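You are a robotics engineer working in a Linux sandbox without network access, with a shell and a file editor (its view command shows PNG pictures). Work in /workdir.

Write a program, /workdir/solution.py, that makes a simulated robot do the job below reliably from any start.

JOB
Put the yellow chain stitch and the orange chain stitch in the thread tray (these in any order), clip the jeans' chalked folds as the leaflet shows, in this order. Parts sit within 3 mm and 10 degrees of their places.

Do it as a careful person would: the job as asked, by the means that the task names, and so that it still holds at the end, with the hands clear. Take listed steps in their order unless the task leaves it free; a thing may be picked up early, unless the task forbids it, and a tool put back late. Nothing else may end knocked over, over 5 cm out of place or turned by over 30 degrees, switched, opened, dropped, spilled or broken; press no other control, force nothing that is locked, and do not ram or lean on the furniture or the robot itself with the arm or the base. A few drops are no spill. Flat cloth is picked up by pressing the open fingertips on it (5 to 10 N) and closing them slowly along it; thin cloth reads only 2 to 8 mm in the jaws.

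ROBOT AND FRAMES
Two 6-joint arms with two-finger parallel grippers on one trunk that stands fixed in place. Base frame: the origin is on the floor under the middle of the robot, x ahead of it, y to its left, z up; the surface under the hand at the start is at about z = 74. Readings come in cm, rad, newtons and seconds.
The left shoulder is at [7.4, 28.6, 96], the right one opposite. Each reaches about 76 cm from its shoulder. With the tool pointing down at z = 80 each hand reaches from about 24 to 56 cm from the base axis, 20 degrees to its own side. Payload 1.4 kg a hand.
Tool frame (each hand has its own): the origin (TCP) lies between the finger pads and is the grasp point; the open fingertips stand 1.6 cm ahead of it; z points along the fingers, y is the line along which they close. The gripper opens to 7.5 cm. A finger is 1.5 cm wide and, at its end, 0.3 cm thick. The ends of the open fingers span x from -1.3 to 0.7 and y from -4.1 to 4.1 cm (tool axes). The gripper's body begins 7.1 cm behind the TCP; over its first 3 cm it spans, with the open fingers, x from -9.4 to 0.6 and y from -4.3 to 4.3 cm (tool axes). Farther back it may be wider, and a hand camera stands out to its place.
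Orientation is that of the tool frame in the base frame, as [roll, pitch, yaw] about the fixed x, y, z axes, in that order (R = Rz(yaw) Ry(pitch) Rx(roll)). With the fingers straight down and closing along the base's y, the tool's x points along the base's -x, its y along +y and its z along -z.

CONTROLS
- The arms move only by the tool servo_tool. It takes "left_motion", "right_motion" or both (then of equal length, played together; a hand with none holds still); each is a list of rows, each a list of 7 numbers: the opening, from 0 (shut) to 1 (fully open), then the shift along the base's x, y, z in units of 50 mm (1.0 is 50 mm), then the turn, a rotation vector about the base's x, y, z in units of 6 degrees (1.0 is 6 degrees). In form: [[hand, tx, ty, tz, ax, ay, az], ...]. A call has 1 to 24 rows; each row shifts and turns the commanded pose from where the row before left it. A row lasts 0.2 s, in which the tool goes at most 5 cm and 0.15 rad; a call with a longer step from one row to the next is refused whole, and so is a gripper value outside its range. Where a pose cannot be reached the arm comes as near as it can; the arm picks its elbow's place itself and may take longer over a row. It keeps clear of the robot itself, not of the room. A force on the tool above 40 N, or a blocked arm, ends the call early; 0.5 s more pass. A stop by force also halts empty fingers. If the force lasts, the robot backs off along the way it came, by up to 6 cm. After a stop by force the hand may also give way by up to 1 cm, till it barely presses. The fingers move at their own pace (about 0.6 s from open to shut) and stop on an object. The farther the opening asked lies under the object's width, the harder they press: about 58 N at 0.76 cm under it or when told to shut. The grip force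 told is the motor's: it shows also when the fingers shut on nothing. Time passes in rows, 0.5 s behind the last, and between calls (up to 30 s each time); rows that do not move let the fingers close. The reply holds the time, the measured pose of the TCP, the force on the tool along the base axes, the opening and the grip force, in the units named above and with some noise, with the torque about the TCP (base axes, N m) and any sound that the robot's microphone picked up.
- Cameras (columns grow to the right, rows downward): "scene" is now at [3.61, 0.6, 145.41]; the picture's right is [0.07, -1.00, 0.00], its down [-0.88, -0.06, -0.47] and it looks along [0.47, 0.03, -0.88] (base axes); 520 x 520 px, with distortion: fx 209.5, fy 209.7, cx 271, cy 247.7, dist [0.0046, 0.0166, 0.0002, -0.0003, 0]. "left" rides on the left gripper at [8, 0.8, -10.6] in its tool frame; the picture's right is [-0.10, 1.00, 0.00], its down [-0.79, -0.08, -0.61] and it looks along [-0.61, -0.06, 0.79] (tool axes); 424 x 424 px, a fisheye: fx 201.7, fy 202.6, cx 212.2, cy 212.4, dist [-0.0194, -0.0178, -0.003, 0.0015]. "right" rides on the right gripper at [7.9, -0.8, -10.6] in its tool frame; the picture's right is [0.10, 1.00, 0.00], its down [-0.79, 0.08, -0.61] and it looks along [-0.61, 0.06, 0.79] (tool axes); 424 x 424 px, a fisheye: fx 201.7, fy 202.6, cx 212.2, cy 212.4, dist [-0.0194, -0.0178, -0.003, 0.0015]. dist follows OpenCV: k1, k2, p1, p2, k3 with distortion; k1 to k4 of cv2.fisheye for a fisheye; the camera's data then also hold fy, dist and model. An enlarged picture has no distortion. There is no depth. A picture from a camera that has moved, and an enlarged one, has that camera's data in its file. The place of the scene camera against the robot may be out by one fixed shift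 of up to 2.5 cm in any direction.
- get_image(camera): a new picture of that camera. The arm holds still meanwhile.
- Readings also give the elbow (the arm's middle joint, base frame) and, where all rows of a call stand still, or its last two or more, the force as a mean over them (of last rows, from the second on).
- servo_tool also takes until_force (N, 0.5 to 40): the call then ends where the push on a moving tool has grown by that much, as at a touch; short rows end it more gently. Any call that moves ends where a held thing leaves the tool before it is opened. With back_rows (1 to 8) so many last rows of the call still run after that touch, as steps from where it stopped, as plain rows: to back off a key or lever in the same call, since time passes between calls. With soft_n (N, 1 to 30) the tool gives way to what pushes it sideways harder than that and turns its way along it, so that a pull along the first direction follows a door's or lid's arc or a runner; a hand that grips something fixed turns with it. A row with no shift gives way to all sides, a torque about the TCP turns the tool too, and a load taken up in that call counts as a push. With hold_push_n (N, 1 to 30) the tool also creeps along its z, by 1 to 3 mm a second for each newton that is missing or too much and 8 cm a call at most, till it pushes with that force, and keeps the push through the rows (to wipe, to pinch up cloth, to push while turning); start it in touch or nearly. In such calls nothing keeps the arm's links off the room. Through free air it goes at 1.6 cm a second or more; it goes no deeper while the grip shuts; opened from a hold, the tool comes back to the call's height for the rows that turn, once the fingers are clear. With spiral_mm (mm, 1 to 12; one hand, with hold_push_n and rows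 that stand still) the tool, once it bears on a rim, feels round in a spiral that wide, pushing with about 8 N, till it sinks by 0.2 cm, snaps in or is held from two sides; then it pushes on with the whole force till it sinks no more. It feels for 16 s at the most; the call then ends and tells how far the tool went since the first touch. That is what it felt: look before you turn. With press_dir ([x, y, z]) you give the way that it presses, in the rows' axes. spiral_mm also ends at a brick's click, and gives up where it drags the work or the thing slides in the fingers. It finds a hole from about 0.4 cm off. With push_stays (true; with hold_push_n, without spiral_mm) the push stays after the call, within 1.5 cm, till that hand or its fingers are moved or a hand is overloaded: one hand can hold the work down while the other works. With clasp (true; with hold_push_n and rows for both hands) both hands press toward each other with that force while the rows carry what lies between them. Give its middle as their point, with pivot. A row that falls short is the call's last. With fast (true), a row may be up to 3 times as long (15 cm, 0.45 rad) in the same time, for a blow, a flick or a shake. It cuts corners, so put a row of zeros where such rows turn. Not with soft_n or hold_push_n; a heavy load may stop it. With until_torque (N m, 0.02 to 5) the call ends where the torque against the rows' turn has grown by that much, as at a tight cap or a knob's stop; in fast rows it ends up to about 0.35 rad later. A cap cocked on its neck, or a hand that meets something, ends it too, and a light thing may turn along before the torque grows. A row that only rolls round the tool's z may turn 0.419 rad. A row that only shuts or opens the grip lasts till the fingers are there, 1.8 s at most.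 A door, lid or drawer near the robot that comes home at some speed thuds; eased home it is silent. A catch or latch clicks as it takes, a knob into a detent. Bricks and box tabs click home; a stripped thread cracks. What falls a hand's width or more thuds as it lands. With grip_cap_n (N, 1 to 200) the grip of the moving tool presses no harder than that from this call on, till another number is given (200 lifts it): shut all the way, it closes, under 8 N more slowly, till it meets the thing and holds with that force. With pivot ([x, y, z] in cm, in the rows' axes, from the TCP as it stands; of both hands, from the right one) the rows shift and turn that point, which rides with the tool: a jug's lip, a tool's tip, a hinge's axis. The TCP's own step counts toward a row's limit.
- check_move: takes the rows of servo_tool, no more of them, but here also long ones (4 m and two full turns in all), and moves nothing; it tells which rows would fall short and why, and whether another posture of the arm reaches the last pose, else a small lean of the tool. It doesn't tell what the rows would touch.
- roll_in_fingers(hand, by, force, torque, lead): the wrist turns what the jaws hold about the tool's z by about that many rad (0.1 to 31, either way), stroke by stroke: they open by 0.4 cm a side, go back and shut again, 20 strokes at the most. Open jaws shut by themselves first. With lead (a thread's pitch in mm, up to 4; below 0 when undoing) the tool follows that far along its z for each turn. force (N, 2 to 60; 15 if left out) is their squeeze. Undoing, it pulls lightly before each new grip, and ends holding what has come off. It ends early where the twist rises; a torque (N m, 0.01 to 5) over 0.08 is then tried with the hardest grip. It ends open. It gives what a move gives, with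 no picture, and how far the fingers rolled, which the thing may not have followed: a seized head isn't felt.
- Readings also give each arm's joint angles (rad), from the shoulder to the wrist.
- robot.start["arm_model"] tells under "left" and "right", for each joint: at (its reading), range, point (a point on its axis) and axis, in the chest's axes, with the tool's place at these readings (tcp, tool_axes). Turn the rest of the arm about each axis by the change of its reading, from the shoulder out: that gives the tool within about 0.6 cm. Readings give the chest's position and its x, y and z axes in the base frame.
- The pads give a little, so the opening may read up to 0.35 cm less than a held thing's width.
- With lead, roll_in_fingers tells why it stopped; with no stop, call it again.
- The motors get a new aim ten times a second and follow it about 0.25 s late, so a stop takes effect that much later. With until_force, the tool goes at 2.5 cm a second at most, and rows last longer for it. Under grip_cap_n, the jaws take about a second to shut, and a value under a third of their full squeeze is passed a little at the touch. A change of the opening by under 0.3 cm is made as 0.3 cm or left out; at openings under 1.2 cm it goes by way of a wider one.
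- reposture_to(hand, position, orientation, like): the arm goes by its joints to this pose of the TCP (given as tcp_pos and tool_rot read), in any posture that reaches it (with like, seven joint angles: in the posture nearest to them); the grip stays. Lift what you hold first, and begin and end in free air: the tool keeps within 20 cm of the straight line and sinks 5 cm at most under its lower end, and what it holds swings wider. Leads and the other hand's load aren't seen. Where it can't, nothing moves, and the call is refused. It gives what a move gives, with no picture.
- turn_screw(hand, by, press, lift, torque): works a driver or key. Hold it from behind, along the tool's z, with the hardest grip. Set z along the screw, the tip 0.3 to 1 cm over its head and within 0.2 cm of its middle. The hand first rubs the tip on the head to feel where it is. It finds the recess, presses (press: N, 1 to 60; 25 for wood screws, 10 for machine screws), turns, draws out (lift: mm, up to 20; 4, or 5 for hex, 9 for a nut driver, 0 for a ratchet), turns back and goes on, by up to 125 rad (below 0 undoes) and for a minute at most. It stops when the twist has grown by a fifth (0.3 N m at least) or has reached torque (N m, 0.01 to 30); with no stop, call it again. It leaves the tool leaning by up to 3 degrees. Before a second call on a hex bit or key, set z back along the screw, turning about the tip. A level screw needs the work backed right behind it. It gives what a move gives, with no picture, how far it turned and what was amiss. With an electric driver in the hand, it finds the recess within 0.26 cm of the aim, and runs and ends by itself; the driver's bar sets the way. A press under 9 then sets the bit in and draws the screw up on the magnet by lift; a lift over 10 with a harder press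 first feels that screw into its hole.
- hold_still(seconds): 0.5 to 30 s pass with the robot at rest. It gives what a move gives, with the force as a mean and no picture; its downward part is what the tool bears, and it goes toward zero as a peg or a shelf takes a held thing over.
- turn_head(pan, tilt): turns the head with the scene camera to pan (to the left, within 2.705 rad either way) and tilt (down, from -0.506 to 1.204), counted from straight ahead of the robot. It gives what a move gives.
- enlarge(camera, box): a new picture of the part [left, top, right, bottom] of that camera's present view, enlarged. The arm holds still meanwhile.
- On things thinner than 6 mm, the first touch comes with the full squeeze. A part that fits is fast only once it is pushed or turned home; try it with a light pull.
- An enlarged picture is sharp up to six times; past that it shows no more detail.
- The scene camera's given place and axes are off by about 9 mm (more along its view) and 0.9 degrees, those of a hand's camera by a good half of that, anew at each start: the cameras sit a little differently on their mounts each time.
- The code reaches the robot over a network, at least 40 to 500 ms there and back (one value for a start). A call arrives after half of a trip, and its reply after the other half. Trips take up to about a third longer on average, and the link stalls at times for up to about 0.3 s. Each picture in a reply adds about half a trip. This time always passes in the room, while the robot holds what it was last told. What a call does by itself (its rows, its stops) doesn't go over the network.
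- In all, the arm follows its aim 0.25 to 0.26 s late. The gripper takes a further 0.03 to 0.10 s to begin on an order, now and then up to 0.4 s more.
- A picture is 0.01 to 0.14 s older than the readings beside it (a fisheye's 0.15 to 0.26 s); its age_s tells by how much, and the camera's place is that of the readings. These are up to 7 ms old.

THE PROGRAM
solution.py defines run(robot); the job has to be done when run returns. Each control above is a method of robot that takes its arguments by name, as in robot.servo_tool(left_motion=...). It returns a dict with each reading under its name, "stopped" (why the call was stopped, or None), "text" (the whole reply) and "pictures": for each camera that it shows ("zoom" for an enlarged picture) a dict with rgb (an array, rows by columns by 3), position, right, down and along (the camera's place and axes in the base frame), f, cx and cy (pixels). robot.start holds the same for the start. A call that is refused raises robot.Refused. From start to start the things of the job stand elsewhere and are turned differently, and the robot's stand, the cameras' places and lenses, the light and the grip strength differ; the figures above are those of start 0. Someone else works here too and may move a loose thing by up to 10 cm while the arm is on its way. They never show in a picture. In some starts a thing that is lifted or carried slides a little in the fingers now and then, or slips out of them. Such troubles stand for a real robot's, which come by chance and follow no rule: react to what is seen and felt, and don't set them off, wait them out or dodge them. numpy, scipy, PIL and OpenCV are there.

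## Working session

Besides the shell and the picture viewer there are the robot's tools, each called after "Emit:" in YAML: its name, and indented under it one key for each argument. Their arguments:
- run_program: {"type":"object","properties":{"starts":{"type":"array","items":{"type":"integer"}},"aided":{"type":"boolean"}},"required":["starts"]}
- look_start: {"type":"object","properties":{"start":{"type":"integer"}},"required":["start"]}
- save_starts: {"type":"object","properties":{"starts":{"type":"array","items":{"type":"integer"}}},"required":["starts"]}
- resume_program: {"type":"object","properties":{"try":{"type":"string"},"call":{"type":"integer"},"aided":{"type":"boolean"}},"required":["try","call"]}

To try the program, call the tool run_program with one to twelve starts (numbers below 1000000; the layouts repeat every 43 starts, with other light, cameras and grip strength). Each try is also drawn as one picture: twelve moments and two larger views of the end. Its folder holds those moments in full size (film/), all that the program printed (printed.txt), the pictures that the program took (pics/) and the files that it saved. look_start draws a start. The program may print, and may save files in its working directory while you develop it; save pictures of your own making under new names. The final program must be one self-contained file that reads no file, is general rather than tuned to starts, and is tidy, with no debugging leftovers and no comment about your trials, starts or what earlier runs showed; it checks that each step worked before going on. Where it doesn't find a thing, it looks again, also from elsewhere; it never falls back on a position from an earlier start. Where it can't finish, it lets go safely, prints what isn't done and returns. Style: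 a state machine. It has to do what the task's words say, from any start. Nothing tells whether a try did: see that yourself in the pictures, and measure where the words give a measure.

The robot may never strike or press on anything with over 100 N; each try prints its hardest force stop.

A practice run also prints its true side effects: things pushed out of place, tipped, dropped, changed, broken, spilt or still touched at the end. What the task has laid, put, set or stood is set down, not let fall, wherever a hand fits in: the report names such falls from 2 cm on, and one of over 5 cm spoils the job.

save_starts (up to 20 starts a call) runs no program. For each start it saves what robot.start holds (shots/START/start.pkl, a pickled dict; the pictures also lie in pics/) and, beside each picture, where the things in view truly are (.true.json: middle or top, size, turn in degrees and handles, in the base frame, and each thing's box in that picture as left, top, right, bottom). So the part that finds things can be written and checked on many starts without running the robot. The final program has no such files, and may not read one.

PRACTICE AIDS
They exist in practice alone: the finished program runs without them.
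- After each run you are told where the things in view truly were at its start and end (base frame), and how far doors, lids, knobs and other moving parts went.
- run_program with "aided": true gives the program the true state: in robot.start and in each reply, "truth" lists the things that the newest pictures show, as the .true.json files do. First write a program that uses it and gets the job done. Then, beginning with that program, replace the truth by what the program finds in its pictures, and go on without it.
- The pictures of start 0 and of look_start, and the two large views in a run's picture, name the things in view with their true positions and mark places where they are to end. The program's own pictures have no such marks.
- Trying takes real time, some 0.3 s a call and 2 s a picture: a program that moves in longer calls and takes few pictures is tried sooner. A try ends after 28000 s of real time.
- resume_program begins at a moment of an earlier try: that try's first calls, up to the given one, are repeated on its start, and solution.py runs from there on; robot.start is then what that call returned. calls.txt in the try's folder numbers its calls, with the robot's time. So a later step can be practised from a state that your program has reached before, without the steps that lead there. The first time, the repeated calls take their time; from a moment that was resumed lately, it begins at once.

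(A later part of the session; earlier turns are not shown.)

Emit:
run_program:
  starts: [216,218,220,222,224,227,229,232,235,238,241,244]
  aided: false

```text
start 216: the program ran to its end; ended at 826 s after 581 calls; force stops 0; side effects: none; picture: runs/038_start216/film.png
truly, at the start (base frame, cm): tray top [50.5, 21.0, 75.3], turned 0.0 degrees; red fold clip middle [40.5, -34.0, 77.2], turned 0.0 degrees; red fold clip middle [45.5, -34.0, 77.2], turned 0.0 degrees; red fold clip middle [50.5, -34.0, 77.2], turned 0.0 degrees; red fold clip middle [55.5, -34.0, 77.2], turned 0.0 degrees; red fold clip middle [60.5, -34.0, 77.2], turned 0.0 degrees; green dart clip middle [46.8, -48.7, 75.8], turned -22.0 degrees; green dart clip middle [52.9, -38.4, 76.7], turned 166.0 degrees; green dart clip middle [41.1, -50.4, 75.8], turned -2.0 degrees; green dart clip middle [59.8, -47.9, 74.6], turned -53.0 degrees; jeans on the padded form middle [50.5, -10.5, 77.2], turned -90.0 degrees; unpicking board middle [50.5, -9.0, 75.0], turned -90.0 degrees; thread tray middle [50.5, 21.0, 76.0], turned 0.0 degrees
truly, at the end (base frame, cm): yellow chain stitch middle [49.9, 21.7, 75.4]; tray top [50.5, 21.0, 75.3], turned 0.0 degrees; orange chain stitch middle [51.1, 19.7, 75.4]; red fold clip middle [50.5, -5.4, 80.0], turned 90.0 degrees; red fold clip middle [50.5, -1.1, 80.0], turned 90.0 degrees; red fold clip middle [50.5, 3.1, 80.0], turned 90.0 degrees; red fold clip middle [50.5, -9.6, 80.0], turned 90.0 degrees; red fold clip middle [50.5, -13.7, 80.0], turned 90.0 degrees; green dart clip middle [58.3, -1.7, 79.5], turned 90.0 degrees; green dart clip middle [42.8, 3.3, 79.5], turned -90.0 degrees; green dart clip middle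 [58.3, 3.4, 79.5], turned 90.0 degrees; green dart clip middle [42.8, -1.7, 79.5], turned -90.0 degrees; thread tray middle [50.5, 21.0, 76.0], turned 0.0 degrees

start 218: the program ran to its end; ended at 806 s after 517 calls; force stops 0; side effects: none; picture: runs/038_start218/film.png
truly, at the start (base frame, cm): tray top [45.5, 31.0, 75.3], turned 0.0 degrees; red fold clip middle [35.5, -24.0, 77.2], turned 0.0 degrees; red fold clip middle [40.5, -24.0, 77.2], turned 0.0 degrees; red fold clip middle [45.5, -24.0, 77.2], turned 0.0 degrees; red fold clip middle [50.5, -24.0, 77.2], turned 0.0 degrees; red fold clip middle [55.5, -24.0, 77.2], turned 0.0 degrees; green dart clip middle [30.5, -30.5, 76.7], turned -110.0 degrees; green dart clip middle [55.6, -28.2, 76.7], turned 43.0 degrees; green dart clip middle [30.3, -35.8, 76.7], turned -18.0 degrees; green dart clip middle [33.9, -28.4, 76.7], turned -52.0 degrees; jeans on the padded form middle [45.5, -0.5, 77.2], turned -90.0 degrees; unpicking board middle [45.5, 1.0, 75.0], turned -90.0 degrees; thread tray middle [45.5, 31.0, 76.0], turned 0.0 degrees
truly, at the end (base frame, cm): yellow chain stitch middle [45.4, 33.2, 75.4]; tray top [45.5, 31.0, 75.3], turned 0.0 degrees; orange chain stitch middle [46.7, 32.4, 75.4]; red fold clip middle [45.5, -3.8, 80.0], turned 90.0 degrees; red fold clip middle [45.5, 4.6, 80.0], turned 90.0 degrees; red fold clip middle [45.5, 13.1, 80.0], turned 90.0 degrees; red fold clip middle [45.5, 8.9, 80.0], turned 90.0 degrees; red fold clip middle [45.5, 0.4, 80.0], turned 90.0 degrees; green dart clip middle [53.3, 8.3, 79.5], turned -90.0 degrees; green dart clip middle [37.7, 13.2, 79.5], turned 91.0 degrees; green dart clip middle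 [37.7, 8.4, 79.5], turned 90.0 degrees; green dart clip middle [53.3, 13.3, 79.5], turned -90.0 degrees; thread tray middle [45.5, 31.0, 76.0], turned 0.0 degrees

start 220: the program ran to its end; ended at 1676 s after 986 calls; force stops 0; side effects: none; picture: runs/038_start220/film.png
truly, at the start (base frame, cm): tray top [45.5, 21.0, 75.3], turned 0.0 degrees; red fold clip middle [35.5, -34.0, 77.2], turned 0.0 degrees; red fold clip middle [40.5, -34.0, 77.2], turned 0.0 degrees; red fold clip middle [45.5, -34.0, 77.2], turned 0.0 degrees; red fold clip middle [50.5, -34.0, 77.2], turned 0.0 degrees; red fold clip middle [55.5, -34.0, 77.2], turned 0.0 degrees; green dart clip middle [33.4, -43.8, 76.7], turned -9.0 degrees; green dart clip middle [57.6, -39.5, 76.7], turned -166.0 degrees; green dart clip middle [52.2, -44.5, 76.7], turned 118.0 degrees; green dart clip middle [52.2, -53.4, 75.8], turned 45.0 degrees; jeans on the padded form middle [45.5, -10.5, 77.2], turned -90.0 degrees; unpicking board middle [45.5, -9.0, 75.0], turned -90.0 degrees; thread tray middle [45.5, 21.0, 76.0], turned 0.0 degrees
truly, at the end (base frame, cm): yellow chain stitch middle [45.3, 20.7, 75.4]; tray top [45.5, 21.0, 75.3], turned 0.0 degrees; orange chain stitch middle [46.3, 20.1, 75.4]; red fold clip middle [45.6, -9.6, 80.0], turned 91.0 degrees; red fold clip middle [45.6, -1.1, 80.0], turned 90.0 degrees; red fold clip middle [45.6, 3.2, 80.0], turned 90.0 degrees; red fold clip middle [45.6, -5.3, 80.0], turned 90.0 degrees; red fold clip middle [45.6, -13.8, 80.0], turned 90.0 degrees; green dart clip middle [53.4, -1.6, 79.5], turned 89.0 degrees; green dart clip middle [37.8, -1.5, 79.5], turned -90.0 degrees; green dart clip middle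 [53.4, 3.4, 79.5], turned 90.0 degrees; green dart clip middle [37.8, 3.3, 79.5], turned 90.0 degrees; thread tray middle [45.5, 21.0, 76.0], turned 0.0 degrees; jeans on the padded form middle [45.6, -10.5, 77.2], turned -90.0 degrees

start 222: the program ran to its end; ended at 926 s after 555 calls; force stops 0; side effects: none; picture: runs/038_start222/film.png
truly, at the start (base frame, cm): tray top [45.5, 31.0, 75.3], turned 0.0 degrees; red fold clip middle [35.5, -24.0, 77.2], turned 0.0 degrees; red fold clip middle [40.5, -24.0, 77.2], turned 0.0 degrees; red fold clip middle [45.5, -24.0, 77.2], turned 0.0 degrees; red fold clip middle [50.5, -24.0, 77.2], turned 0.0 degrees; red fold clip middle [55.5, -24.0, 77.2], turned 0.0 degrees; green dart clip middle [46.5, -27.6, 76.7], turned -147.0 degrees; green dart clip middle [43.8, -35.3, 76.7], turned -44.0 degrees; green dart clip middle [56.7, -33.0, 76.7], turned -20.0 degrees; green dart clip middle [54.9, -43.3, 75.8], turned 172.0 degrees; jeans on the padded form middle [45.5, -0.5, 77.2], turned -90.0 degrees; unpicking board middle [45.5, 1.0, 75.0], turned -90.0 degrees; thread tray middle [45.5, 31.0, 76.0], turned 0.0 degrees
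truly, at the end (base frame, cm): yellow chain stitch middle [46.1, 32.0, 75.4]; tray top [45.5, 31.0, 75.3], turned 0.0 degrees; orange chain stitch middle [46.6, 32.0, 75.4]; red fold clip middle [45.5, -3.8, 80.0], turned 90.0 degrees; red fold clip middle [45.5, 4.6, 80.0], turned 90.0 degrees; red fold clip middle [45.5, 13.1, 80.0], turned 90.0 degrees; red fold clip middle [45.5, 8.9, 80.0], turned 90.0 degrees; red fold clip middle [45.5, 0.4, 80.0], turned 90.0 degrees; green dart clip middle [53.3, 8.3, 79.5], turned -90.0 degrees; green dart clip middle [53.3, 13.2, 79.5], turned 90.0 degrees; green dart clip middle [37.7, 8.4, 79.5], turned 90.0 degrees; green dart clip middle [37.7, 13.2, 79.5], turned -90.0 degrees; thread tray middle [45.5, 31.0, 76.0], turned 0.0 degrees

start 224: the program ran to its end; ended at 944 s after 612 calls; force stops 0; side effects: none; picture: runs/038_start224/film.png
truly, at the start (base frame, cm): tray top [50.5, 36.0, 75.3], turned 0.0 degrees; red fold clip middle [40.5, -19.0, 77.2], turned 0.0 degrees; red fold clip middle [45.5, -19.0, 77.2], turned 0.0 degrees; red fold clip middle [50.5, -19.0, 77.2], turned 0.0 degrees; red fold clip middle [55.5, -19.0, 77.2], turned 0.0 degrees; red fold clip middle [60.5, -19.0, 77.2], turned 0.0 degrees; green dart clip middle [57.2, -22.6, 76.7], turned -87.0 degrees; green dart clip middle [63.6, -32.3, 75.8], turned 90.0 degrees; green dart clip middle [37.8, -30.0, 76.7], turned 174.0 degrees; green dart clip middle [56.3, -40.3, 75.8], turned -18.0 degrees; jeans on the padded form middle [50.5, 4.5, 77.2], turned -90.0 degrees; unpicking board middle [50.5, 6.0, 75.0], turned -90.0 degrees; thread tray middle [50.5, 36.0, 76.0], turned 0.0 degrees
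truly, at the end (base frame, cm): yellow chain stitch middle [49.3, 37.5, 75.4]; tray top [50.5, 36.0, 75.3], turned 0.0 degrees; orange chain stitch middle [49.0, 36.7, 75.4]; red fold clip middle [50.6, 18.1, 80.0], turned 90.0 degrees; red fold clip middle [50.6, 13.8, 80.0], turned -90.0 degrees; red fold clip middle [50.6, 9.7, 80.0], turned 90.0 degrees; red fold clip middle [50.5, 5.4, 80.0], turned 90.0 degrees; red fold clip middle [50.6, 1.2, 80.0], turned 90.0 degrees; green dart clip middle [42.8, 18.3, 79.5], turned -90.0 degrees; green dart clip middle [42.8, 13.4, 79.5], turned 91.0 degrees; green dart clip middle [58.4, 18.2, 79.5], turned -90.0 degrees; green dart clip middle [58.4, 13.3, 79.5], turned 90.0 degrees; thread tray middle [50.5, 36.0, 76.0], turned 0.0 degrees

start 227: the program ran to its end; ended at 779 s after 539 calls; force stops 0; side effects: none; picture: runs/038_start227/film.png
truly, at the start (base frame, cm): tray top [50.5, 41.0, 75.3], turned 0.0 degrees; red fold clip middle [40.5, -14.0, 77.2], turned 0.0 degrees; red fold clip middle [45.5, -14.0, 77.2], turned 0.0 degrees; red fold clip middle [50.5, -14.0, 77.2], turned 0.0 degrees; red fold clip middle [55.5, -14.0, 77.2], turned 0.0 degrees; red fold clip middle [60.5, -14.0, 77.2], turned 0.0 degrees; green dart clip middle [47.0, -17.0, 76.7], turned 53.0 degrees; green dart clip middle [43.6, -31.9, 75.8], turned 52.0 degrees; green dart clip middle [36.8, -23.5, 76.7], turned -33.0 degrees; green dart clip middle [40.8, -18.0, 76.7], turned 29.0 degrees; jeans on the padded form middle [50.5, 9.5, 77.2], turned -90.0 degrees; unpicking board middle [50.5, 11.0, 75.0], turned -90.0 degrees
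truly, at the end (base frame, cm): yellow chain stitch middle [46.2, 40.7, 75.4]; tray top [50.5, 41.0, 75.3], turned 0.0 degrees; orange chain stitch middle [49.8, 39.4, 75.4]; red fold clip middle [50.5, 23.0, 80.0], turned -90.0 degrees; red fold clip middle [50.5, 18.9, 80.0], turned 90.0 degrees; red fold clip middle [50.5, 14.6, 80.0], turned -90.0 degrees; red fold clip middle [50.5, 10.5, 80.0], turned 90.0 degrees; red fold clip middle [50.5, 6.2, 80.0], turned 90.0 degrees; green dart clip middle [58.4, 18.3, 79.5], turned 90.0 degrees; green dart clip middle [42.7, 18.4, 79.5], turned 90.0 degrees; green dart clip middle [42.7, 23.2, 79.5], turned -90.0 degrees; green dart clip middle [58.3, 23.2, 79.5], turned 90.0 degrees; thread tray middle [50.5, 41.0, 76.0], turned 0.0 degrees

start 229: the program ran to its end; ended at 935 s after 648 calls; force stops 0; side effects: none; picture: runs/038_start229/film.png
truly, at the start (base frame, cm): tray top [50.5, 31.0, 75.3], turned 0.0 degrees; red fold clip middle [40.5, -24.0, 77.2], turned 0.0 degrees; red fold clip middle [45.5, -24.0, 77.2], turned 0.0 degrees; red fold clip middle [50.5, -24.0, 77.2], turned 0.0 degrees; red fold clip middle [55.5, -24.0, 77.2], turned 0.0 degrees; red fold clip middle [60.5, -24.0, 77.2], turned 0.0 degrees; green dart clip middle [63.9, -38.9, 75.8], turned -152.0 degrees; green dart clip middle [52.2, -41.5, 75.8], turned -54.0 degrees; green dart clip middle [37.8, -33.0, 76.7], turned -103.0 degrees; green dart clip middle [57.8, -41.5, 75.8], turned -143.0 degrees; jeans on the padded form middle [50.5, -0.5, 77.2], turned -90.0 degrees; unpicking board middle [50.5, 1.0, 75.0], turned -90.0 degrees; thread tray middle [50.5, 31.0, 76.0], turned 0.0 degrees
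truly, at the end (base frame, cm): yellow chain stitch middle [48.5, 32.8, 75.4]; tray top [50.5, 31.0, 75.3], turned 0.0 degrees; orange chain stitch middle [52.0, 29.4, 75.4]; red fold clip middle [50.5, 8.8, 80.0], turned -90.0 degrees; red fold clip middle [50.5, 13.0, 80.0], turned -90.0 degrees; red fold clip middle [50.5, 4.7, 80.0], turned 90.0 degrees; red fold clip middle [50.5, 0.5, 80.0], turned 90.0 degrees; red fold clip middle [50.5, -3.8, 80.0], turned 90.0 degrees; green dart clip middle [42.7, 8.4, 79.5], turned -90.0 degrees; green dart clip middle [58.3, 8.3, 79.5], turned 90.0 degrees; green dart clip middle [58.3, 13.3, 79.5], turned -90.0 degrees; green dart clip middle [42.7, 13.3, 79.5], turned -90.0 degrees; thread tray middle [50.5, 31.0, 76.0], turned 0.0 degrees

start 232: the program ran to its end; ended at 702 s after 492 calls; force stops 0; side effects: none; picture: runs/038_start232/film.png
truly, at the start (base frame, cm): yellow chain stitch middle [34.1, -3.9, 77.5]; tray top [35.5, 21.0, 75.3], turned 0.0 degrees; red fold clip middle [25.5, -34.0, 77.2], turned 0.0 degrees; red fold clip middle [30.5, -34.0, 77.2], turned 0.0 degrees; red fold clip middle [35.5, -34.0, 77.2], turned 0.0 degrees; red fold clip middle [40.5, -34.0, 77.2], turned 0.0 degrees; red fold clip middle [45.5, -34.0, 77.2], turned 0.0 degrees; green dart clip middle [46.8, -47.3, 75.8], turned 110.0 degrees; green dart clip middle [38.5, -53.0, 75.8], turned -173.0 degrees; green dart clip middle [22.9, -45.9, 76.7], turned -57.0 degrees; green dart clip middle [19.8, -41.1, 76.7], turned 53.0 degrees; jeans on the padded form middle [35.5, -10.5, 77.2], turned -90.0 degrees; unpicking board middle [35.5, -9.0, 75.0], turned -90.0 degrees; thread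 tray middle [35.5, 21.0, 76.0], turned 0.0 degrees; taking-in leaflet middle [67.6, -2.1, 87.3], turned -101.0 degrees
truly, at the end (base frame, cm): yellow chain stitch middle [36.1, 22.7, 75.4]; tray top [35.5, 21.0, 75.3], turned 0.0 degrees; orange chain stitch middle [35.5, 21.1, 75.4]; red fold clip middle [35.5, -13.8, 80.0], turned 90.0 degrees; red fold clip middle [35.5, -9.6, 80.0], turned 90.0 degrees; red fold clip middle [35.5, -5.3, 80.0], turned 90.0 degrees; red fold clip middle [35.5, -1.1, 80.0], turned 90.0 degrees; red fold clip middle [35.5, 3.1, 80.0], turned 90.0 degrees; green dart clip middle [43.3, -1.6, 79.5], turned -91.0 degrees; green dart clip middle [43.3, 3.3, 79.5], turned -90.0 degrees; green dart clip middle [27.7, 3.3, 79.5], turned 90.0 degrees; green dart clip middle [27.7, -1.6, 79.5], turned 90.0 degrees; thread tray middle [35.5, 21.0, 76.0], turned 0.0 degrees; small blue jeans middle [59.9, 43.4, 77.0], its own corners (two of the hem, then the upper outer ends) [[59.2, 44.5, 74.2], [51.5, 43.7, 74.6], [49.6, 38.0, 75.6], [59.3, 49.3, 80.1]], the middle of its top edge [60.2, 42.2, 77.6], 22% lying open; jeans on the padded form middle [35.5, -10.5, 77.2], turned -90.0 degrees; unpicking board middle [35.5, -9.0, 75.0], turned -90.0 degrees

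start 235: the program ran to its end; ended at 1410 s after 748 calls; force stops 0; side effects: none; picture: runs/038_start235/film.png
truly, at the start (base frame, cm): tray top [50.5, 36.0, 75.3], turned 0.0 degrees; red fold clip middle [40.5, -19.0, 77.2], turned 0.0 degrees; red fold clip middle [45.5, -19.0, 77.2], turned 0.0 degrees; red fold clip middle [50.5, -19.0, 77.2], turned 0.0 degrees; red fold clip middle [55.5, -19.0, 77.2], turned 0.0 degrees; red fold clip middle [60.5, -19.0, 77.2], turned 0.0 degrees; green dart clip middle [56.0, -33.4, 74.6], turned 121.0 degrees; green dart clip middle [57.9, -37.6, 75.8], turned -43.0 degrees; green dart clip middle [62.4, -21.9, 76.7], turned -83.0 degrees; green dart clip middle [43.8, -29.9, 76.7], turned -91.0 degrees; jeans on the padded form middle [50.5, 4.5, 77.2], turned -90.0 degrees; unpicking board middle [50.5, 6.0, 75.0], turned -90.0 degrees
truly, at the end (base frame, cm): yellow chain stitch middle [48.5, 35.4, 75.4]; tray top [50.5, 36.0, 75.3], turned 0.0 degrees; orange chain stitch middle [49.7, 34.5, 75.4]; red fold clip middle [50.5, 18.0, 80.0], turned -90.0 degrees; red fold clip middle [50.5, 13.9, 80.0], turned -90.0 degrees; red fold clip middle [50.5, 9.6, 80.0], turned -90.0 degrees; red fold clip middle [50.5, 5.4, 80.0], turned 90.0 degrees; red fold clip middle [50.5, 1.3, 80.0], turned 90.0 degrees; green dart clip middle [42.7, 13.5, 79.5], turned 89.0 degrees; green dart clip middle [58.4, 13.3, 79.5], turned 90.0 degrees; green dart clip middle [42.8, 18.2, 79.5], turned -90.0 degrees; green dart clip middle [58.4, 18.1, 79.5], turned -90.0 degrees; thread tray middle [50.5, 36.0, 76.0], turned 0.0 degrees

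start 238: the program ran to its end; ended at 970 s after 554 calls; force stops 0; side effects: none; picture: runs/038_start238/film.png
truly, at the start (base frame, cm): yellow chain stitch middle [34.1, 6.1, 77.5]; tray top [35.5, 31.0, 75.3], turned 0.0 degrees; orange chain stitch middle [36.9, 6.1, 77.5]; red fold clip middle [25.5, -24.0, 77.2], turned 0.0 degrees; red fold clip middle [30.5, -24.0, 77.2], turned 0.0 degrees; red fold clip middle [35.5, -24.0, 77.2], turned 0.0 degrees; red fold clip middle [40.5, -24.0, 77.2], turned 0.0 degrees; red fold clip middle [45.5, -24.0, 77.2], turned 0.0 degrees; green dart clip middle [34.1, -37.5, 75.8], turned 175.0 degrees; green dart clip middle [40.3, -32.5, 76.7], turned 173.0 degrees; green dart clip middle [47.8, -34.5, 76.7], turned 121.0 degrees; green dart clip middle [28.4, -38.4, 75.8], turned -125.0 degrees; jeans on the padded form middle [35.5, -0.5, 77.2], turned -90.0 degrees; unpicking board middle [35.5, 1.0, 75.0], turned -90.0 degrees; thread tray middle [35.5, 31.0, 76.0], turned 0.0 degrees
truly, at the end (base frame, cm): yellow chain stitch middle [30.8, 28.8, 75.4]; tray top [35.5, 31.0, 75.3], turned 0.0 degrees; orange chain stitch middle [35.6, 32.8, 75.4]; red fold clip middle [35.5, -3.8, 80.0], turned 90.0 degrees; red fold clip middle [35.5, 0.5, 80.0], turned 90.0 degrees; red fold clip middle [35.5, 4.6, 80.0], turned 90.0 degrees; red fold clip middle [35.5, 8.9, 80.0], turned 90.0 degrees; red fold clip middle [35.5, 13.0, 80.0], turned 90.0 degrees; green dart clip middle [27.7, 13.1, 79.5], turned -90.0 degrees; green dart clip middle [43.3, 8.3, 79.5], turned -90.0 degrees; green dart clip middle [43.3, 13.2, 79.5], turned -90.0 degrees; green dart clip middle [27.7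, 8.5, 79.5], turned -90.0 degrees; thread tray middle [35.5, 31.0, 76.0], turned 0.0 degrees; small blue jeans middle [59.9, 53.4, 77.0], its own corners (two of the hem, then the upper outer ends) [[59.2, 54.5, 74.2], [51.5, 53.7, 74.6], [49.6, 48.0, 75.6], [59.3, 59.3, 80.1]], the middle of its top edge [60.2, 52.2, 77.6], 22% lying open

start 241: the program ran to its end; ended at 850 s after 502 calls; force stops 0; side effects: none; picture: runs/038_start241/film.png
truly, at the start (base frame, cm): yellow chain stitch middle [39.1, -3.9, 77.5]; tray top [40.5, 21.0, 75.3], turned 0.0 degrees; red fold clip middle [30.5, -34.0, 77.2], turned 0.0 degrees; red fold clip middle [35.5, -34.0, 77.2], turned 0.0 degrees; red fold clip middle [40.5, -34.0, 77.2], turned 0.0 degrees; red fold clip middle [45.5, -34.0, 77.2], turned 0.0 degrees; red fold clip middle [50.5, -34.0, 77.2], turned 0.0 degrees; green dart clip middle [30.3, -39.0, 76.7], turned 151.0 degrees; green dart clip middle [52.6, -38.4, 76.7], turned -146.0 degrees; green dart clip middle [49.9, -45.5, 76.7], turned -23.0 degrees; green dart clip middle [53.0, -52.5, 75.8], turned -5.0 degrees; jeans on the padded form middle [40.5, -10.5, 77.2], turned -90.0 degrees; unpicking board middle [40.5, -9.0, 75.0], turned -90.0 degrees; thread tray middle [40.5, 21.0, 76.0], turned 0.0 degrees
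truly, at the end (base frame, cm): yellow chain stitch middle [39.9, 22.4, 75.4]; tray top [40.5, 21.0, 75.3], turned 0.0 degrees; orange chain stitch middle [39.5, 22.9, 75.4]; red fold clip middle [40.5, -13.8, 80.0], turned 91.0 degrees; red fold clip middle [40.5, -9.6, 80.0], turned 90.0 degrees; red fold clip middle [40.5, -5.4, 80.0], turned 90.0 degrees; red fold clip middle [40.5, 3.1, 80.0], turned 90.0 degrees; red fold clip middle [40.5, -1.2, 80.0], turned 90.0 degrees; green dart clip middle [32.7, -1.7, 79.5], turned -90.0 degrees; green dart clip middle [48.3, -1.7, 79.5], turned -89.0 degrees; green dart clip middle [48.3, 3.2, 79.5], turned 91.0 degrees; green dart clip middle [32.7, 3.2, 79.5], turned 91.0 degrees; thread tray middle [40.5, 21.0, 76.0], turned 0.0 degrees; jeans on the padded form middle [40.5, -10.5, 77.2], turned -90.0 degrees; small blue jeans middle [64.9, 43.4, 77.0], its own corners (two of the hem, then the upper outer ends) [[64.2, 44.5, 74.2], [56.6, 43.7, 74.6], [54.6, 38.0, 75.6], [64.3, 49.3, 80.1]], the middle of its top edge [65.2, 42.1, 77.6], 22% lying open; unpicking board middle [40.5, -9.0, 75.0], turned -90.0 degrees

start 244: the program ran to its end; ended at 775 s after 503 calls; force stops 0; side effects: none; picture: runs/038_start244/film.png
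truly, at the start (base frame, cm): yellow chain stitch middle [39.1, 6.1, 77.5]; tray top [40.5, 31.0, 75.3], turned 0.0 degrees; red fold clip middle [30.5, -24.0, 77.2], turned 0.0 degrees; red fold clip middle [35.5, -24.0, 77.2], turned 0.0 degrees; red fold clip middle [40.5, -24.0, 77.2], turned 0.0 degrees; red fold clip middle [45.5, -24.0, 77.2], turned 0.0 degrees; red fold clip middle [50.5, -24.0, 77.2], turned 0.0 degrees; green dart clip middle [39.4, -43.9, 75.8], turned -111.0 degrees; green dart clip middle [52.7, -27.0, 76.7], turned -64.0 degrees; green dart clip middle [45.6, -41.5, 75.8], turned 165.0 degrees; green dart clip middle [26.2, -30.3, 76.7], turned -31.0 degrees; jeans on the padded form middle [40.5, -0.5, 77.2], turned -90.0 degrees; unpicking board middle [40.5, 1.0, 75.0], turned -90.0 degrees; thread tray middle [40.5, 31.0, 76.0], turned 0.0 degrees
truly, at the end (base frame, cm): yellow chain stitch middle [38.8, 32.9, 75.4]; tray top [40.5, 31.0, 75.3], turned 0.0 degrees; orange chain stitch middle [41.9, 30.9, 75.4]; red fold clip middle [40.5, -3.8, 80.0], turned 90.0 degrees; red fold clip middle [40.5, 0.5, 80.0], turned 90.0 degrees; red fold clip middle [40.5, 4.6, 80.0], turned 90.0 degrees; red fold clip middle [40.5, 8.9, 80.0], turned 90.0 degrees; red fold clip middle [40.5, 13.0, 80.0], turned 90.0 degrees; green dart clip middle [48.3, 8.3, 79.5], turned -91.0 degrees; green dart clip middle [32.7, 13.2, 79.5], turned 90.0 degrees; green dart clip middle [48.3, 13.2, 79.5], turned -89.0 degrees; green dart clip middle [32.7, 8.3, 79.5], turned 90.0 degrees; thread tray middle [40.5, 31.0, 76.0], turned 0.0 degrees; small blue jeans middle [64.9, 53.4, 77.0], its own corners (two of the hem, then the upper outer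 ends) [[64.2, 54.5, 74.2], [56.6, 53.7, 74.6], [54.6, 48.0, 75.6], [64.3, 59.3, 80.1]], the middle of its top edge [65.2, 52.1, 77.6], 22% lying open
```

```bash
cd /workdir && for d in runs/038_start*; do echo "== $d"; cat $d/printed.txt | head -30; done; ls runs/038_start220; ls runs/038_start220/film
```

```text
== runs/038_start216
== runs/038_start218
== runs/038_start220
== runs/038_start222
== runs/038_start224
== runs/038_start227
== runs/038_start229
== runs/038_start232
== runs/038_start235
== runs/038_start238
== runs/038_start241
== runs/038_start244
calls.txt
film
film.png
pics
printed.txt
solution.py
00_0s.png
01_54s.png
02_101s.png
03_164s.png
04_279s.png
05_385s.png
06_596s.png
07_786s.png
08_968s.png
09_1197s.png
10_1399s.png
11_1676s.png
```

View /workdir/runs/038_start220/film.png

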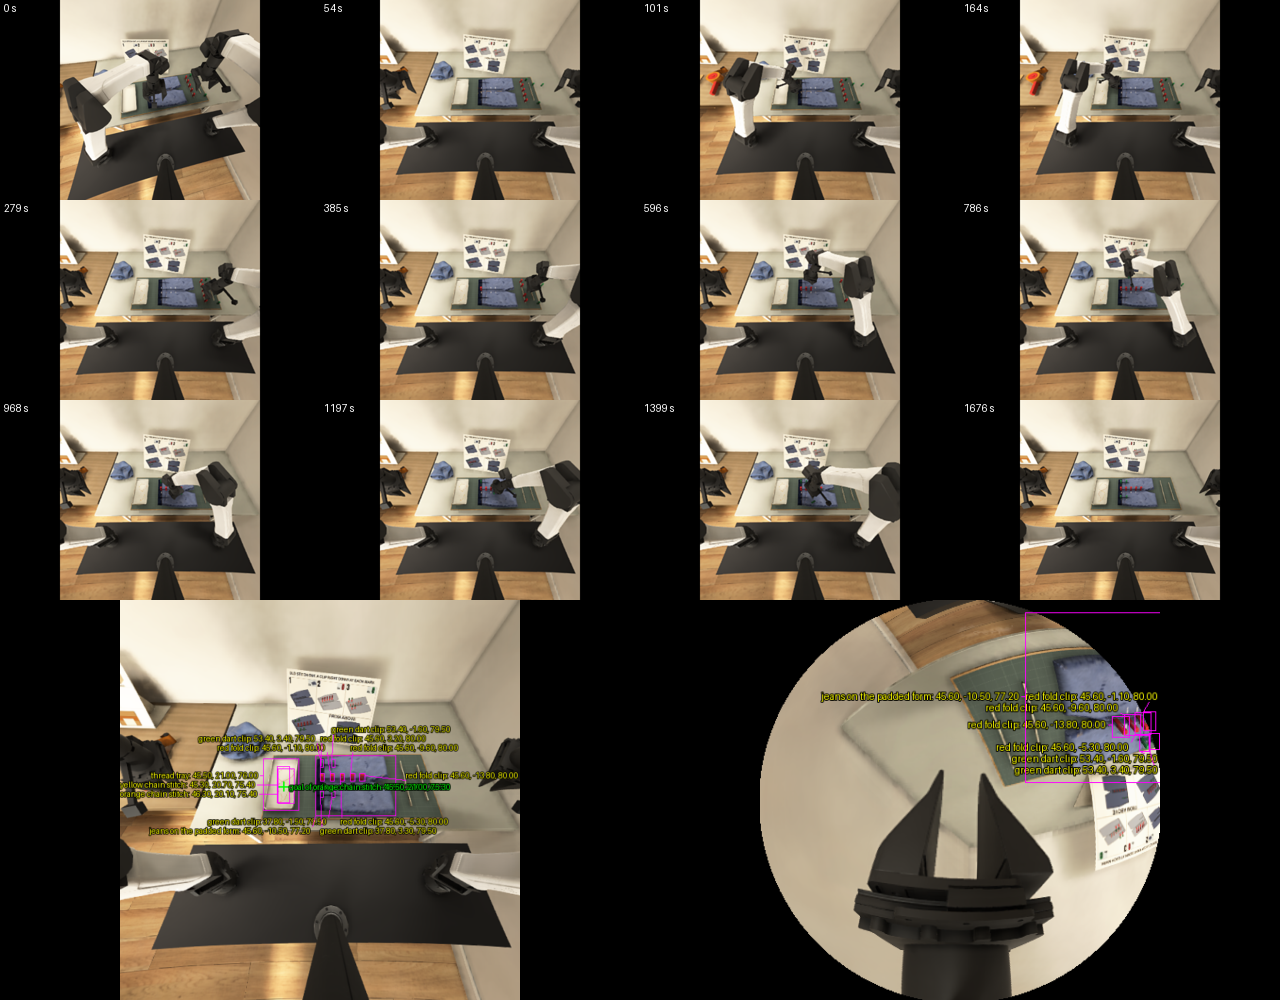

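```bash
cd /workdir && cmp solution.py runs/038_start220/solution.py && echo same; head -5 runs/038_start220/calls.txt | cut -c1-250; wc -l runs/038_start220/calls.txt; ls runs/038_start220/pics | wc -l; cat src/i_job.py
```

```text
same
1 5.5 s servo_tool
2 6.8 s servo_tool
3 9.7 s servo_tool
4 11.3 s turn_head
5 11.8 s get_image
986 runs/038_start220/calls.txt
696


# ---------------------------------------------------------------- the job

class Stuck(Exception):
    """A step has been tried too often."""


class Job:
    """The state machine. Each state is a method that returns the next state."""
    THREAD_VIEWS = ((False, (0, 16), -85, 10, 25), (True, (0, -1), -85, 0, 26), (True, (0, 1), 80, 0, 26),
                    (False, (0, 42), -30, 10, 26), (False, (0, 1), -60, 10, 26), (True, (0, 0), -30, 10, 22))
    BOTH_THREADS = 170                            # two threads cover more strand cells than this, one fewer
    SWEEP = ((0, -28), (-10, -38), (10, -38), (-12, -20), (12, -20), (0, -48), (0, -8), (0, 8), (0, 24), (-18, 0))
    FED = 0.6                                     # height over its seat at which a clip's jaws straddle the fold

    def __init__(self, robot):
        self.station = Station(robot)
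        self.mishaps = (Blocked, robot.Refused, ValueError)
        self.tries = Counter()
        self.clean_looks = []                     # cells of thread in the tray, for each view with none outside it
        self.checked_tray = None                  # where the tray was when no thread was found outside it
        self.marks = [(colour, mark) for colour, marks in MARKS.items() for mark in marks]
        self.placed = {}                          # the clips that were seen to sit right, by their mark's number
        self.unseen = []                          # the clips that have not been seen from close by yet
        self.grasp = self.strand = self.clip = self.planner = self.held = self.goal = None
        self.doubted = np.zeros(3)                # where a thing was last missed from close by
        self.holding = None                       # 'thread' or 'clip' while a hand holds one
        self.reviewed = False                     # whether all clips have been seen since anything was last touched
        self.drift = Counter()                    # how far along the fold each hand's clips end from its aim

    def run(self):
        state = self.survey
        while state:
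            try:
                state = state()
            except self.mishaps:
                state = self.recover
            except Stuck as trouble:
                print('Stopping:', trouble)
                state = self.give_up
        self.report()

    def count(self, what, most):
        """Count one more try of something and return how many went before."""
        if self.tries[what] >= most:
            raise Stuck(f'could not {what}')
        self.tries[what] += 1
        return self.tries[what] - 1

    def threads_done(self):
        return self.checked_tray is self.station.tray

    def both_in_tray(self):
        return max(self.clean_looks, default=0) > self.BOTH_THREADS

    def found_again(self, point):
        """Note that a thing was missed from close by. Tells whether a new search had found it at the same point."""
        before, self.doubted = self.doubted, point
        return length(point - before) < 0.5

    def report(self):
        if not (self.threads_done() and self.both_in_tray()):
            print('Not done: the chain stitches were not both seen in the thread tray.')
        for number, (colour, mark) in enumerate(self.marks):
            if number not in self.placed:
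                print(f'Not done: no {colour} clip sits right at the mark at x = {mark[0]:.1f}, y = {mark[1]:.1f} cm.')

    # ---- getting started

    def survey(self):
        """Find the board with the scene camera, and calibrate both arms on it."""
        station = self.station
        station.clips, self.placed, self.unseen = [], {}, []
        if not station.find_board(self.count('find the board', 8)):
            return self.survey
        if not all(station.calibrate(arm) for arm in (station.right, station.left)):
            return self.survey
        return self.find_thread

    # ---- the threads

    def find_thread(self):
        """Look over the seam's end and the tray, and farther if a thread is missing. A stray one is taken next."""
        station = self.station
        self.count('get the threads into the tray', 50)
        if station.unlocated > 3:
            return self.survey
        if self.checked_tray is not None:
            self.checked_tray, self.clean_looks = None, []
        at_tray, (x, y), *direction = self.THREAD_VIEWS[len(self.clean_looks)]
        middle = apply(station.tray if at_tray else np.eye(4), [(x, y, MAT_Z)])[0]
        arm = station.visit(middle, *direction)
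        whole, *views = station.look(arm, *(middle + corners((9, 9, 0)) + (x, 0, 0) for x in (-7.5, 7.5)))
        station.find_tray(whole)
        terrain = station.terrain()
        strands = find_strands([view.without([clip.corners(0.3) for clip in station.clips]) for view in views], terrain)
        stray = [strand for strand in strands if astray(strand, station.tray).sum() > 1]
        if stray:
            self.clean_looks = []
            if self.plan_pinch(stray, terrain):
                return self.reach_thread
            self.count('reach a thread', 4)
            return self.find_thread
        self.clean_looks.append(sum(map(len, strands)))
        if len(self.clean_looks) < (3 if self.both_in_tray() else len(self.THREAD_VIEWS)):
            return self.find_thread
        self.checked_tray = station.tray
        return self.find_clips

    def is_sewn(self):
        return from_seam(self.strand).min() < 3.5

    def plan_pinch(self, strands, terrain):
        """Choose a strand and a grasp near its free end or stray part, else anywhere. Tells whether there is one."""
        strands.sort(key=lambda strand: (terrain.near_ridge(strand).all(), from_seam(strand).min()))
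        for strand, leeway in itertools.product(strands, (3, THREAD_LENGTH)):
            self.strand, outside = strand, strand[astray(strand, self.station.tray)]
            distance = -from_seam(strand) if self.is_sewn() else cdist(strand, outside).min(1)
            distance += 100 * terrain.near_ridge(strand)
            self.grasp = thread_grasp(self.station.left, strand, distance < distance.min() + leeway, terrain)
            if np.isfinite(self.grasp.cost):
                return True
        return False

    def reach_thread(self):
        """Hover over the thread, and make sure that it is still there."""
        station, strand, arm = self.station, self.strand, self.grasp.arm
        arm.opening = THREAD_OPENING
        station.go(arm, raised(self.grasp.tool, HOVER))
        pinch = strand[length(strand - apply(self.grasp.tool, [PINCH])).argmin()]
        view = station.look(arm, pinch + corners((3, 3, 0)))[1]
        return self.pinch_thread if shows_thread(view, pinch) or self.found_again(pinch) else self.find_thread

    def pinch_thread(self):
        """Close the fingers on the thread, and check by their width that they have caught nothing thicker."""
        arm, tool = self.grasp.arm, self.grasp.tool
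        self.reviewed = False
        arm.glide(tool, pace=0.7)
        arm.settle(tool)
        if self.station.terrain().clearance(tool, FINGERTIPS, 0) < 0.3:
            arm.shift(-0.6 * UP)                  # the fingertips must bear on the ground to get under a thread
        arm.grip(0, grip_cap_n=200)
        if arm.width() > 0.12:
            return self.let_go
        self.holding = 'thread'
        return self.pull_thread if self.is_sewn() else self.lift_thread

    def pull_thread(self):
        """Draw the thread out along its seam."""
        arm, tool = self.grasp.arm, self.grasp.tool
        end = np.array([0, SEAM_END + THREAD_LENGTH + 2.3, 80.5])
        start = np.r_[tool[:2, 3], end[2]]
        heading = np.degrees(np.arctan2(-tool[1, 0], -tool[0, 0]))
        lifted = rigid(tool[:3, :3], start + 2 * (end - start) / length(end - start))
        arm.glide(lifted, arm.leaning(end, heading), pace=0.8)
        return self.lift_thread

    def laying_path(self):
        """Tool poses from high over one end of the tray to low over the other, with the thread trailing behind."""
        arm, tool, tray = self.grasp.arm, self.grasp.tool, self.station.tray
        near = self.strand[length(self.strand - tool[:3, 3]) < 5]
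        side = -np.sign(dot(near.mean(0) - apply(tool, [PINCH])[0], tool[:3, 0] * (1, 1, 0)))
        lane = self.tries['lay the threads'] % 2 - 0.5
        profile = ((5.5, 102), (5.5, 96), (1.5, 88), (-4, 81), (-8.5, 78.2), (-8.5, TRAY_FLOOR + 2))
        return [arm.leaning(point, np.degrees(np.arctan2(tray[1, 0], tray[0, 0])))
                for point in apply(tray, [(side * x, lane, z) for x, z in profile])]

    def lift_thread(self):
        """Lift the thread until it hangs still over the tray, and make sure that the tray is still there."""
        station, arm, tray = self.station, self.grasp.arm, self.station.tray
        self.count('lay the threads', 16)
        top = self.laying_path()[0]
        arm.glide(raised(arm.pose(), min(6, top[2, 3] - arm.pose()[2, 3])), top, pace=1.2)
        arm.rest(4.0)
        station.find_tray(station.look(arm)[0])
        return self.lay_thread if station.tray is tray else self.lift_thread

    def lay_thread(self):
        arm, path = self.grasp.arm, self.laying_path()
        arm.glide(*path[1:], pace=0.7)
        arm.grip(THREAD_OPENING + 1)
        self.holding = None
        arm.glide(raised(path[-1], 6))
        return self.find_thread

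    # ---- finding the clips

    def next_mark(self):
        return next((number for number in range(len(self.marks)) if number not in self.placed), None)

    def seat(self, number):
        """The pose of a clip that sits right at a mark."""
        colour, (x, y) = self.marks[number]
        return self.station.jeans @ rigid(turn(UP * np.pi / 2), (x, y, JEANS_Z + CLIP_SIZE[colour][2] / 2))

    def off_seat(self, pose, number):
        """The step from a mark's seat to a clip's pose."""
        seat = self.seat(number)
        return min((gap(pose, place) for place in (seat, seat @ HALF_TURN)), key=lambda step: length(step[3:]))

    def sits_right(self, pose, number, tolerance):
        error = self.off_seat(pose, number)
        return (np.abs(error[:3]) < (0.27, tolerance, 0.27)).all() and length(error[3:]) < 0.13

    def judge(self, clip, number, views):
        """Fit a clip's whole pose to a hand's views and the scene's. It counts as placed if it sits right at the mark.

        Tells whether the views show the clip.
        """
        found = self.finder(views + self.station.overviews, clip).refine(clip.pose, ANY_WAY * 0.3)[1]
        if found.match > 0.5:
            clip.pose = found.pose
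            if self.sits_right(clip.pose, number, 0.18 if self.tries[f'clip mark {number + 1}'] < 5 else 0.24):
                self.placed[number] = clip
        return found.match > 0.5

    def loose(self, colour):
        return [clip for clip in self.station.clips if clip.colour == colour and clip not in self.placed.values()]

    def finder(self, views, clip):
        return ClipFinder(views, clip.colour, self.station.terrain(), self.station.others(clip))

    def forget(self, clip):
        self.station.clips = self.station.others(clip)
        self.unseen = [other for other in self.unseen if other is not clip]
        self.placed = {number: other for number, other in self.placed.items() if other is not clip}

    def add_missing(self, views):
        """Search the views for as many clips as are not accounted for."""
        station = self.station
        for colour, marks in MARKS.items():
            missing = len(marks) - sum(clip.colour == colour for clip in station.clips)
            found = ClipFinder(views, colour, station.terrain(), station.clips).all(PLACES, missing) if missing else []
            station.clips += found
            self.unseen += found

    def find_clips(self):
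        """Bring the list of clips up to date from the scene camera. A placed clip that seems amiss is inspected."""
        station = self.station
        self.count('find the clips', 40)
        station.overview()
        self.reviewed = True
        for number, clip in list(self.placed.items()):
            found = self.finder(station.overviews, clip).refine(clip.pose, SLIDE[1:2])[1]
            if found.match < 0.45 or not self.sits_right(found.pose, number, 0.28):
                self.unseen.append(self.placed.pop(number))
        for clip in [clip for clip in station.clips if clip not in [*self.placed.values(), *self.unseen]]:
            if self.finder(station.overviews, clip).refine(clip.pose, SLIDE * 0.3)[1].match < 0.5:
                self.forget(clip)
        self.add_missing(station.overviews)
        return self.inspect_clips

    def sweep(self):
        """Search one more part of the table for a missing clip, with a hand's camera."""
        station = self.station
        attempt = self.count('find a missing clip', 2 * len(self.SWEEP))
        point = np.array([*self.SWEEP[attempt % len(self.SWEEP)], MAT_Z])
        arm = station.visit(point, -20 if attempt < len(self.SWEEP) else 40, 15, 28)
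        self.add_missing(station.look(arm, point + corners((13, 13, 0)))[1:])
        return self.inspect_clips

    def inspect_clips(self):
        """Look from close by at the clips that were only seen from afar."""
        station = self.station
        if not self.unseen:
            return self.choose_clip
        self.count('inspect the clips', 60)
        group = sorted(self.unseen, key=lambda clip: length(clip.position - self.unseen[0].position))[:2]
        group = [clip for clip in group if length(clip.position - group[0].position) < 7]
        middle = np.mean([clip.position for clip in group], 0)
        heading = (-50, 30, 80)[self.tries['find the clips'] % 3]          # another side after each new search
        arm = station.visit(middle, heading, 15, 20)
        views = station.look(arm, *(clip.position + corners((3.5, 3.5, 1)) for clip in group))
        for clip, view in zip(group, views[1:]):
            self.unseen.remove(clip)
            self.inspect(clip, view)
        return self.inspect_clips

    def inspect(self, clip, view):
        """Find a clip anew in a close view, or forget it. One that stands at a free mark is judged there."""
        places = clip.position[:2] + lattice(*[np.linspace(-2, 2, 11)] * 2)
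        found = self.finder([view], clip).best(places)
        if not found:
            return self.forget(clip)
        if length(found.position - clip.position) > 0.3 or found.match < 0.85:
            both = self.finder([view, *self.station.overviews], clip).best(places)
            found = both if both and both.match > 0.75 else found
        clip.pose = found.pose
        for number, (colour, _) in enumerate(self.marks):
            error = self.off_seat(found.pose, number)
            if colour == clip.colour and number not in self.placed and length(error * (1, 1, 1, 2, 2, 2)) < 1:
                clip.pose = nudge(self.seat(number), error * (1, 1, 1, 0, 0, 0))
                self.judge(clip, number, [view])

    # ---- placing a clip

    def choose_clip(self):
        """Choose the clip for the next mark, and the hand and grip to take it with."""
        station, number = self.station, self.next_mark()
        if station.unlocated > 5:
            return self.survey
        if not self.threads_done():
            return self.find_thread
        if number is None:
            return self.finish if self.reviewed else self.find_clips
        seat, clips = self.seat(number), self.loose(self.marks[number][0])
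        if not clips:
            return self.sweep if self.count('look for a missing clip', 60) % 3 else self.find_clips
        self.count(f'clip mark {number + 1}', 12)
        in_the_way = [clip for clip in clips if length((clip.position - seat[:3, 3])[:2]) < 2.5]
        planners = {clip: Planner(station.arms, clip, seat, station.terrain(clip))
                    for clip in in_the_way or ([self.clip] if self.clip in clips else clips)}
        grasps = {clip: planner.pick(clip.pose) for clip, planner in planners.items()}
        if min(grasp.cost for grasp in grasps.values()) > 6:
            for clip, planner in planners.items():
                planner.include_rests()
                grasps[clip] = planner.pick(clip.pose)
        self.clip = min(grasps, key=lambda clip: grasps[clip].cost)
        self.grasp, self.planner = grasps[self.clip], planners[self.clip]
        if np.isfinite(self.grasp.cost):
            return self.reach_clip
        for clip in planners:
            self.forget(clip)
        return self.find_clips

    def reach_clip(self):
        """Hover over the clip and make sure that it is still there."""
        station, clip, (arm, tool, width, room, _) = self.station, self.clip, self.grasp
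        arm.opening = width + room
        station.go(arm, raised(tool, HOVER))
        view = station.look(arm, clip.position + corners((3, 3, 1)))[1]
        found = self.finder([view], clip).refine(clip.pose, SLIDE)[1]
        step = gap(found.pose, clip.pose)
        if found.match > 0.55 and length(step[3:]) < 0.3:
            if length(step[:3]) > 0.3:
                self.grasp, clip.pose = self.grasp._replace(tool=found.pose @ inverse(clip.pose) @ tool), found.pose
        elif not self.found_again(clip.position):
            self.forget(clip)
            return self.find_clips
        return self.grip_clip

    def grip_clip(self):
        """Close the fingers on the clip, and check by their width that they hold it as planned."""
        clip, (arm, tool, width, *_) = self.clip, self.grasp
        self.reviewed = False
        arm.glide(raised(tool, HOVER), tool, pace=0.8)
        arm.settle(tool)
        arm.grip(0, grip_cap_n=30)
        self.forget(clip)
        held, felt, other_width = inverse(arm.pose()) @ clip.pose, arm.width() + PAD_GIVE, clip.size[:2].sum() - width
        if width < 2 and abs(felt - width) > abs(felt - other_width) + 0.06:
            held, width = held @ planar((0, 0, np.pi / 2)), other_width
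        if abs(felt - width) > 0.28:
            return self.let_go
        self.held, self.grasp, self.holding = squared_up(held), self.grasp._replace(width=width), 'clip'
        return self.carry_clip

    def load(self):
        return apply(self.held, corners(self.clip.size / 2))

    def carry_clip(self):
        """Carry the clip to just over its mark, or over a rest on the way there."""
        arm = self.grasp.arm
        self.count(f'carry a clip to mark {self.next_mark() + 1}', 20)
        self.goal = self.planner.place(arm, self.held, self.grasp.width)
        if self.goal is None:
            return self.let_go
        sunk = -self.station.terrain().clearance(self.goal, box_points(self.clip.size), 0.25)
        self.station.go(arm, raised(self.goal @ inverse(self.held), 0.6 + max(sunk, 0.4)), self.load())
        return self.feed_clip

    def sight_load(self):
        """See exactly where the hand is and how the clip sits in it. Tells whether it sits about as it did."""
        station, arm, clip = self.station, self.grasp.arm, self.clip
        clip.pose = arm.pose() @ self.held
        region = clip.position + corners((2.5, 2.5, 2))
        views = [station.look(arm, region, held=clip)[1], station.look_past(arm, region)]
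        if not self.has_clip():
            raise Blocked('the clip has left the fingers')
        clip.pose = arm.pose() @ self.held
        found = refit_held(views, arm.pose(), clip, station.terrain(), station.clips)
        self.held, slip = inverse(arm.pose()) @ found.pose, gap(found.pose, clip.pose)
        return length(slip[:3]) < 0.7 and length(slip[3:]) < 0.2

    def has_clip(self):
        return self.holding == 'clip' and self.grasp.arm.width() > 0.6

    def aim(self, height):
        """The tool's pose with the clip at height over its goal, and the clip's foot in the tool frame."""
        tool = rigid(position=(0, -self.drift[self.grasp.arm], height)) @ self.goal @ inverse(self.held)
        return tool, apply(inverse(tool), [(*self.goal[:2, 3], JEANS_Z + height)])[0]

    def lower(self, height, steer):
        """Bring the clip down to height over its goal, holding it on course in x and y as far as steer says.

        Tells whether it got there, rather than being held up.
        """
        arm, (tool, foot) = self.grasp.arm, self.aim(height)
        for _ in range(14):
            miss = arm.miss(tool, foot)
            if miss[2] > -0.12 or arm.strains():
                break
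            sideways = miss[:2] * steer
            arm.shift(np.r_[np.clip(0.8 * sideways, -0.3, 0.3), max(miss[2], -0.45) * (length(sideways) < 0.16)], foot)
        return miss[2] > -0.4

    def back_off(self):
        arm = self.grasp.arm
        arm.setbacks.append(arm.pose())
        arm.glide(raised(arm.pose(), 2))
        return self.carry_clip

    def feed_clip(self):
        """Lower the clip until its jaws are over the fold."""
        arm = self.grasp.arm
        if not self.sight_load():
            return self.back_off
        tool, foot = self.aim(self.FED)
        arm.settle(raised(tool, -arm.miss(tool, foot)[2]), foot)
        return self.set_clip if self.lower(self.FED, (1, 0.6)) else self.back_off

    def at_mark(self):
        return length(self.goal[:3, 3] - self.seat(self.next_mark())[:3, 3]) < 0.5

    def set_clip(self):
        """Make sure that the jaws have not missed the fold, and set the clip down. At a mark it is pressed home."""
        arm = self.grasp.arm
        if not self.sight_load() or self.at_mark() and abs(arm.miss(*self.aim(0))[0]) > 0.4:
            return self.back_off
        self.lower(0, (0, 1))
        for _ in range(4 if self.at_mark() else 1):
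            if arm.lead()[2] > -0.55:
                arm.shift(-UP * (0.45 if self.at_mark() else 0.3))
        arm.shift(-0.7 * arm.lead()[2] * UP)
        return self.release_clip

    def release_clip(self):
        arm, clip = self.grasp.arm, self.clip
        arm.grip(self.grasp.width + JAW_ROOM)
        self.holding, clip.pose = None, self.goal
        self.station.clips.append(clip)
        arm.glide(raised(arm.pose(), HOVER + 1), pace=0.8)
        return self.check_clip

    def check_clip(self):
        """See where the clip has ended up, and learn from it how to aim the next one."""
        station, arm, clip, number = self.station, self.grasp.arm, self.clip, self.next_mark()
        views = station.look(arm, clip.position + corners((2.5, 2.5, 2)))[1:]
        station.overview()
        if not self.judge(clip, number, views):
            self.forget(clip)
            return self.find_clips
        error = self.off_seat(clip.pose, number)
        if length(error) < 0.5:
            self.drift[arm] = np.clip(self.drift[arm] + 0.4 * error[1], -0.15, 0.15)
        return self.choose_clip

    # ---- ending, and getting out of trouble

    def finish(self):
        self.station.park(*self.station.arms)

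    def put_down(self):
        """Lower whatever the hand holds onto what lies under it, open the fingers and rise."""
        arm = self.grasp.arm
        if self.holding == 'thread' or self.has_clip():
            points = np.vstack([arm.hull(arm.width() + JAW_ROOM), *([self.load()] if self.has_clip() else [])])
            arm.glide(raised(arm.pose(), min(0, 0.1 - self.station.terrain().clearance(arm.pose(), points, 0))))
        if arm.opening == 0:
            arm.grip(min(arm.width() + JAW_ROOM, FULL_OPENING))
        self.holding = None
        arm.glide(raised(arm.pose(), HOVER + 1))

    def let_go(self):
        self.grasp.arm.setbacks.append(self.grasp.arm.pose())
        self.put_down()
        return self.find_clips if self.threads_done() else self.find_thread

    def recover(self):
        """After a move that was stopped, or a load that was lost: get clear, then go on or look afresh."""
        self.count('move freely', 20)
        if self.has_clip():
            return self.back_off
        if self.holding == 'thread':
            return self.lift_thread
        return self.let_go if self.grasp and not self.grasp.arm.parked else self.survey

    def give_up(self):
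        try:
            if self.holding:
                self.put_down()
            self.station.park(*self.station.arms)
        except self.mishaps:
            print('A hand could not be moved clear.')


def run(robot):
    Job(robot).run()
```

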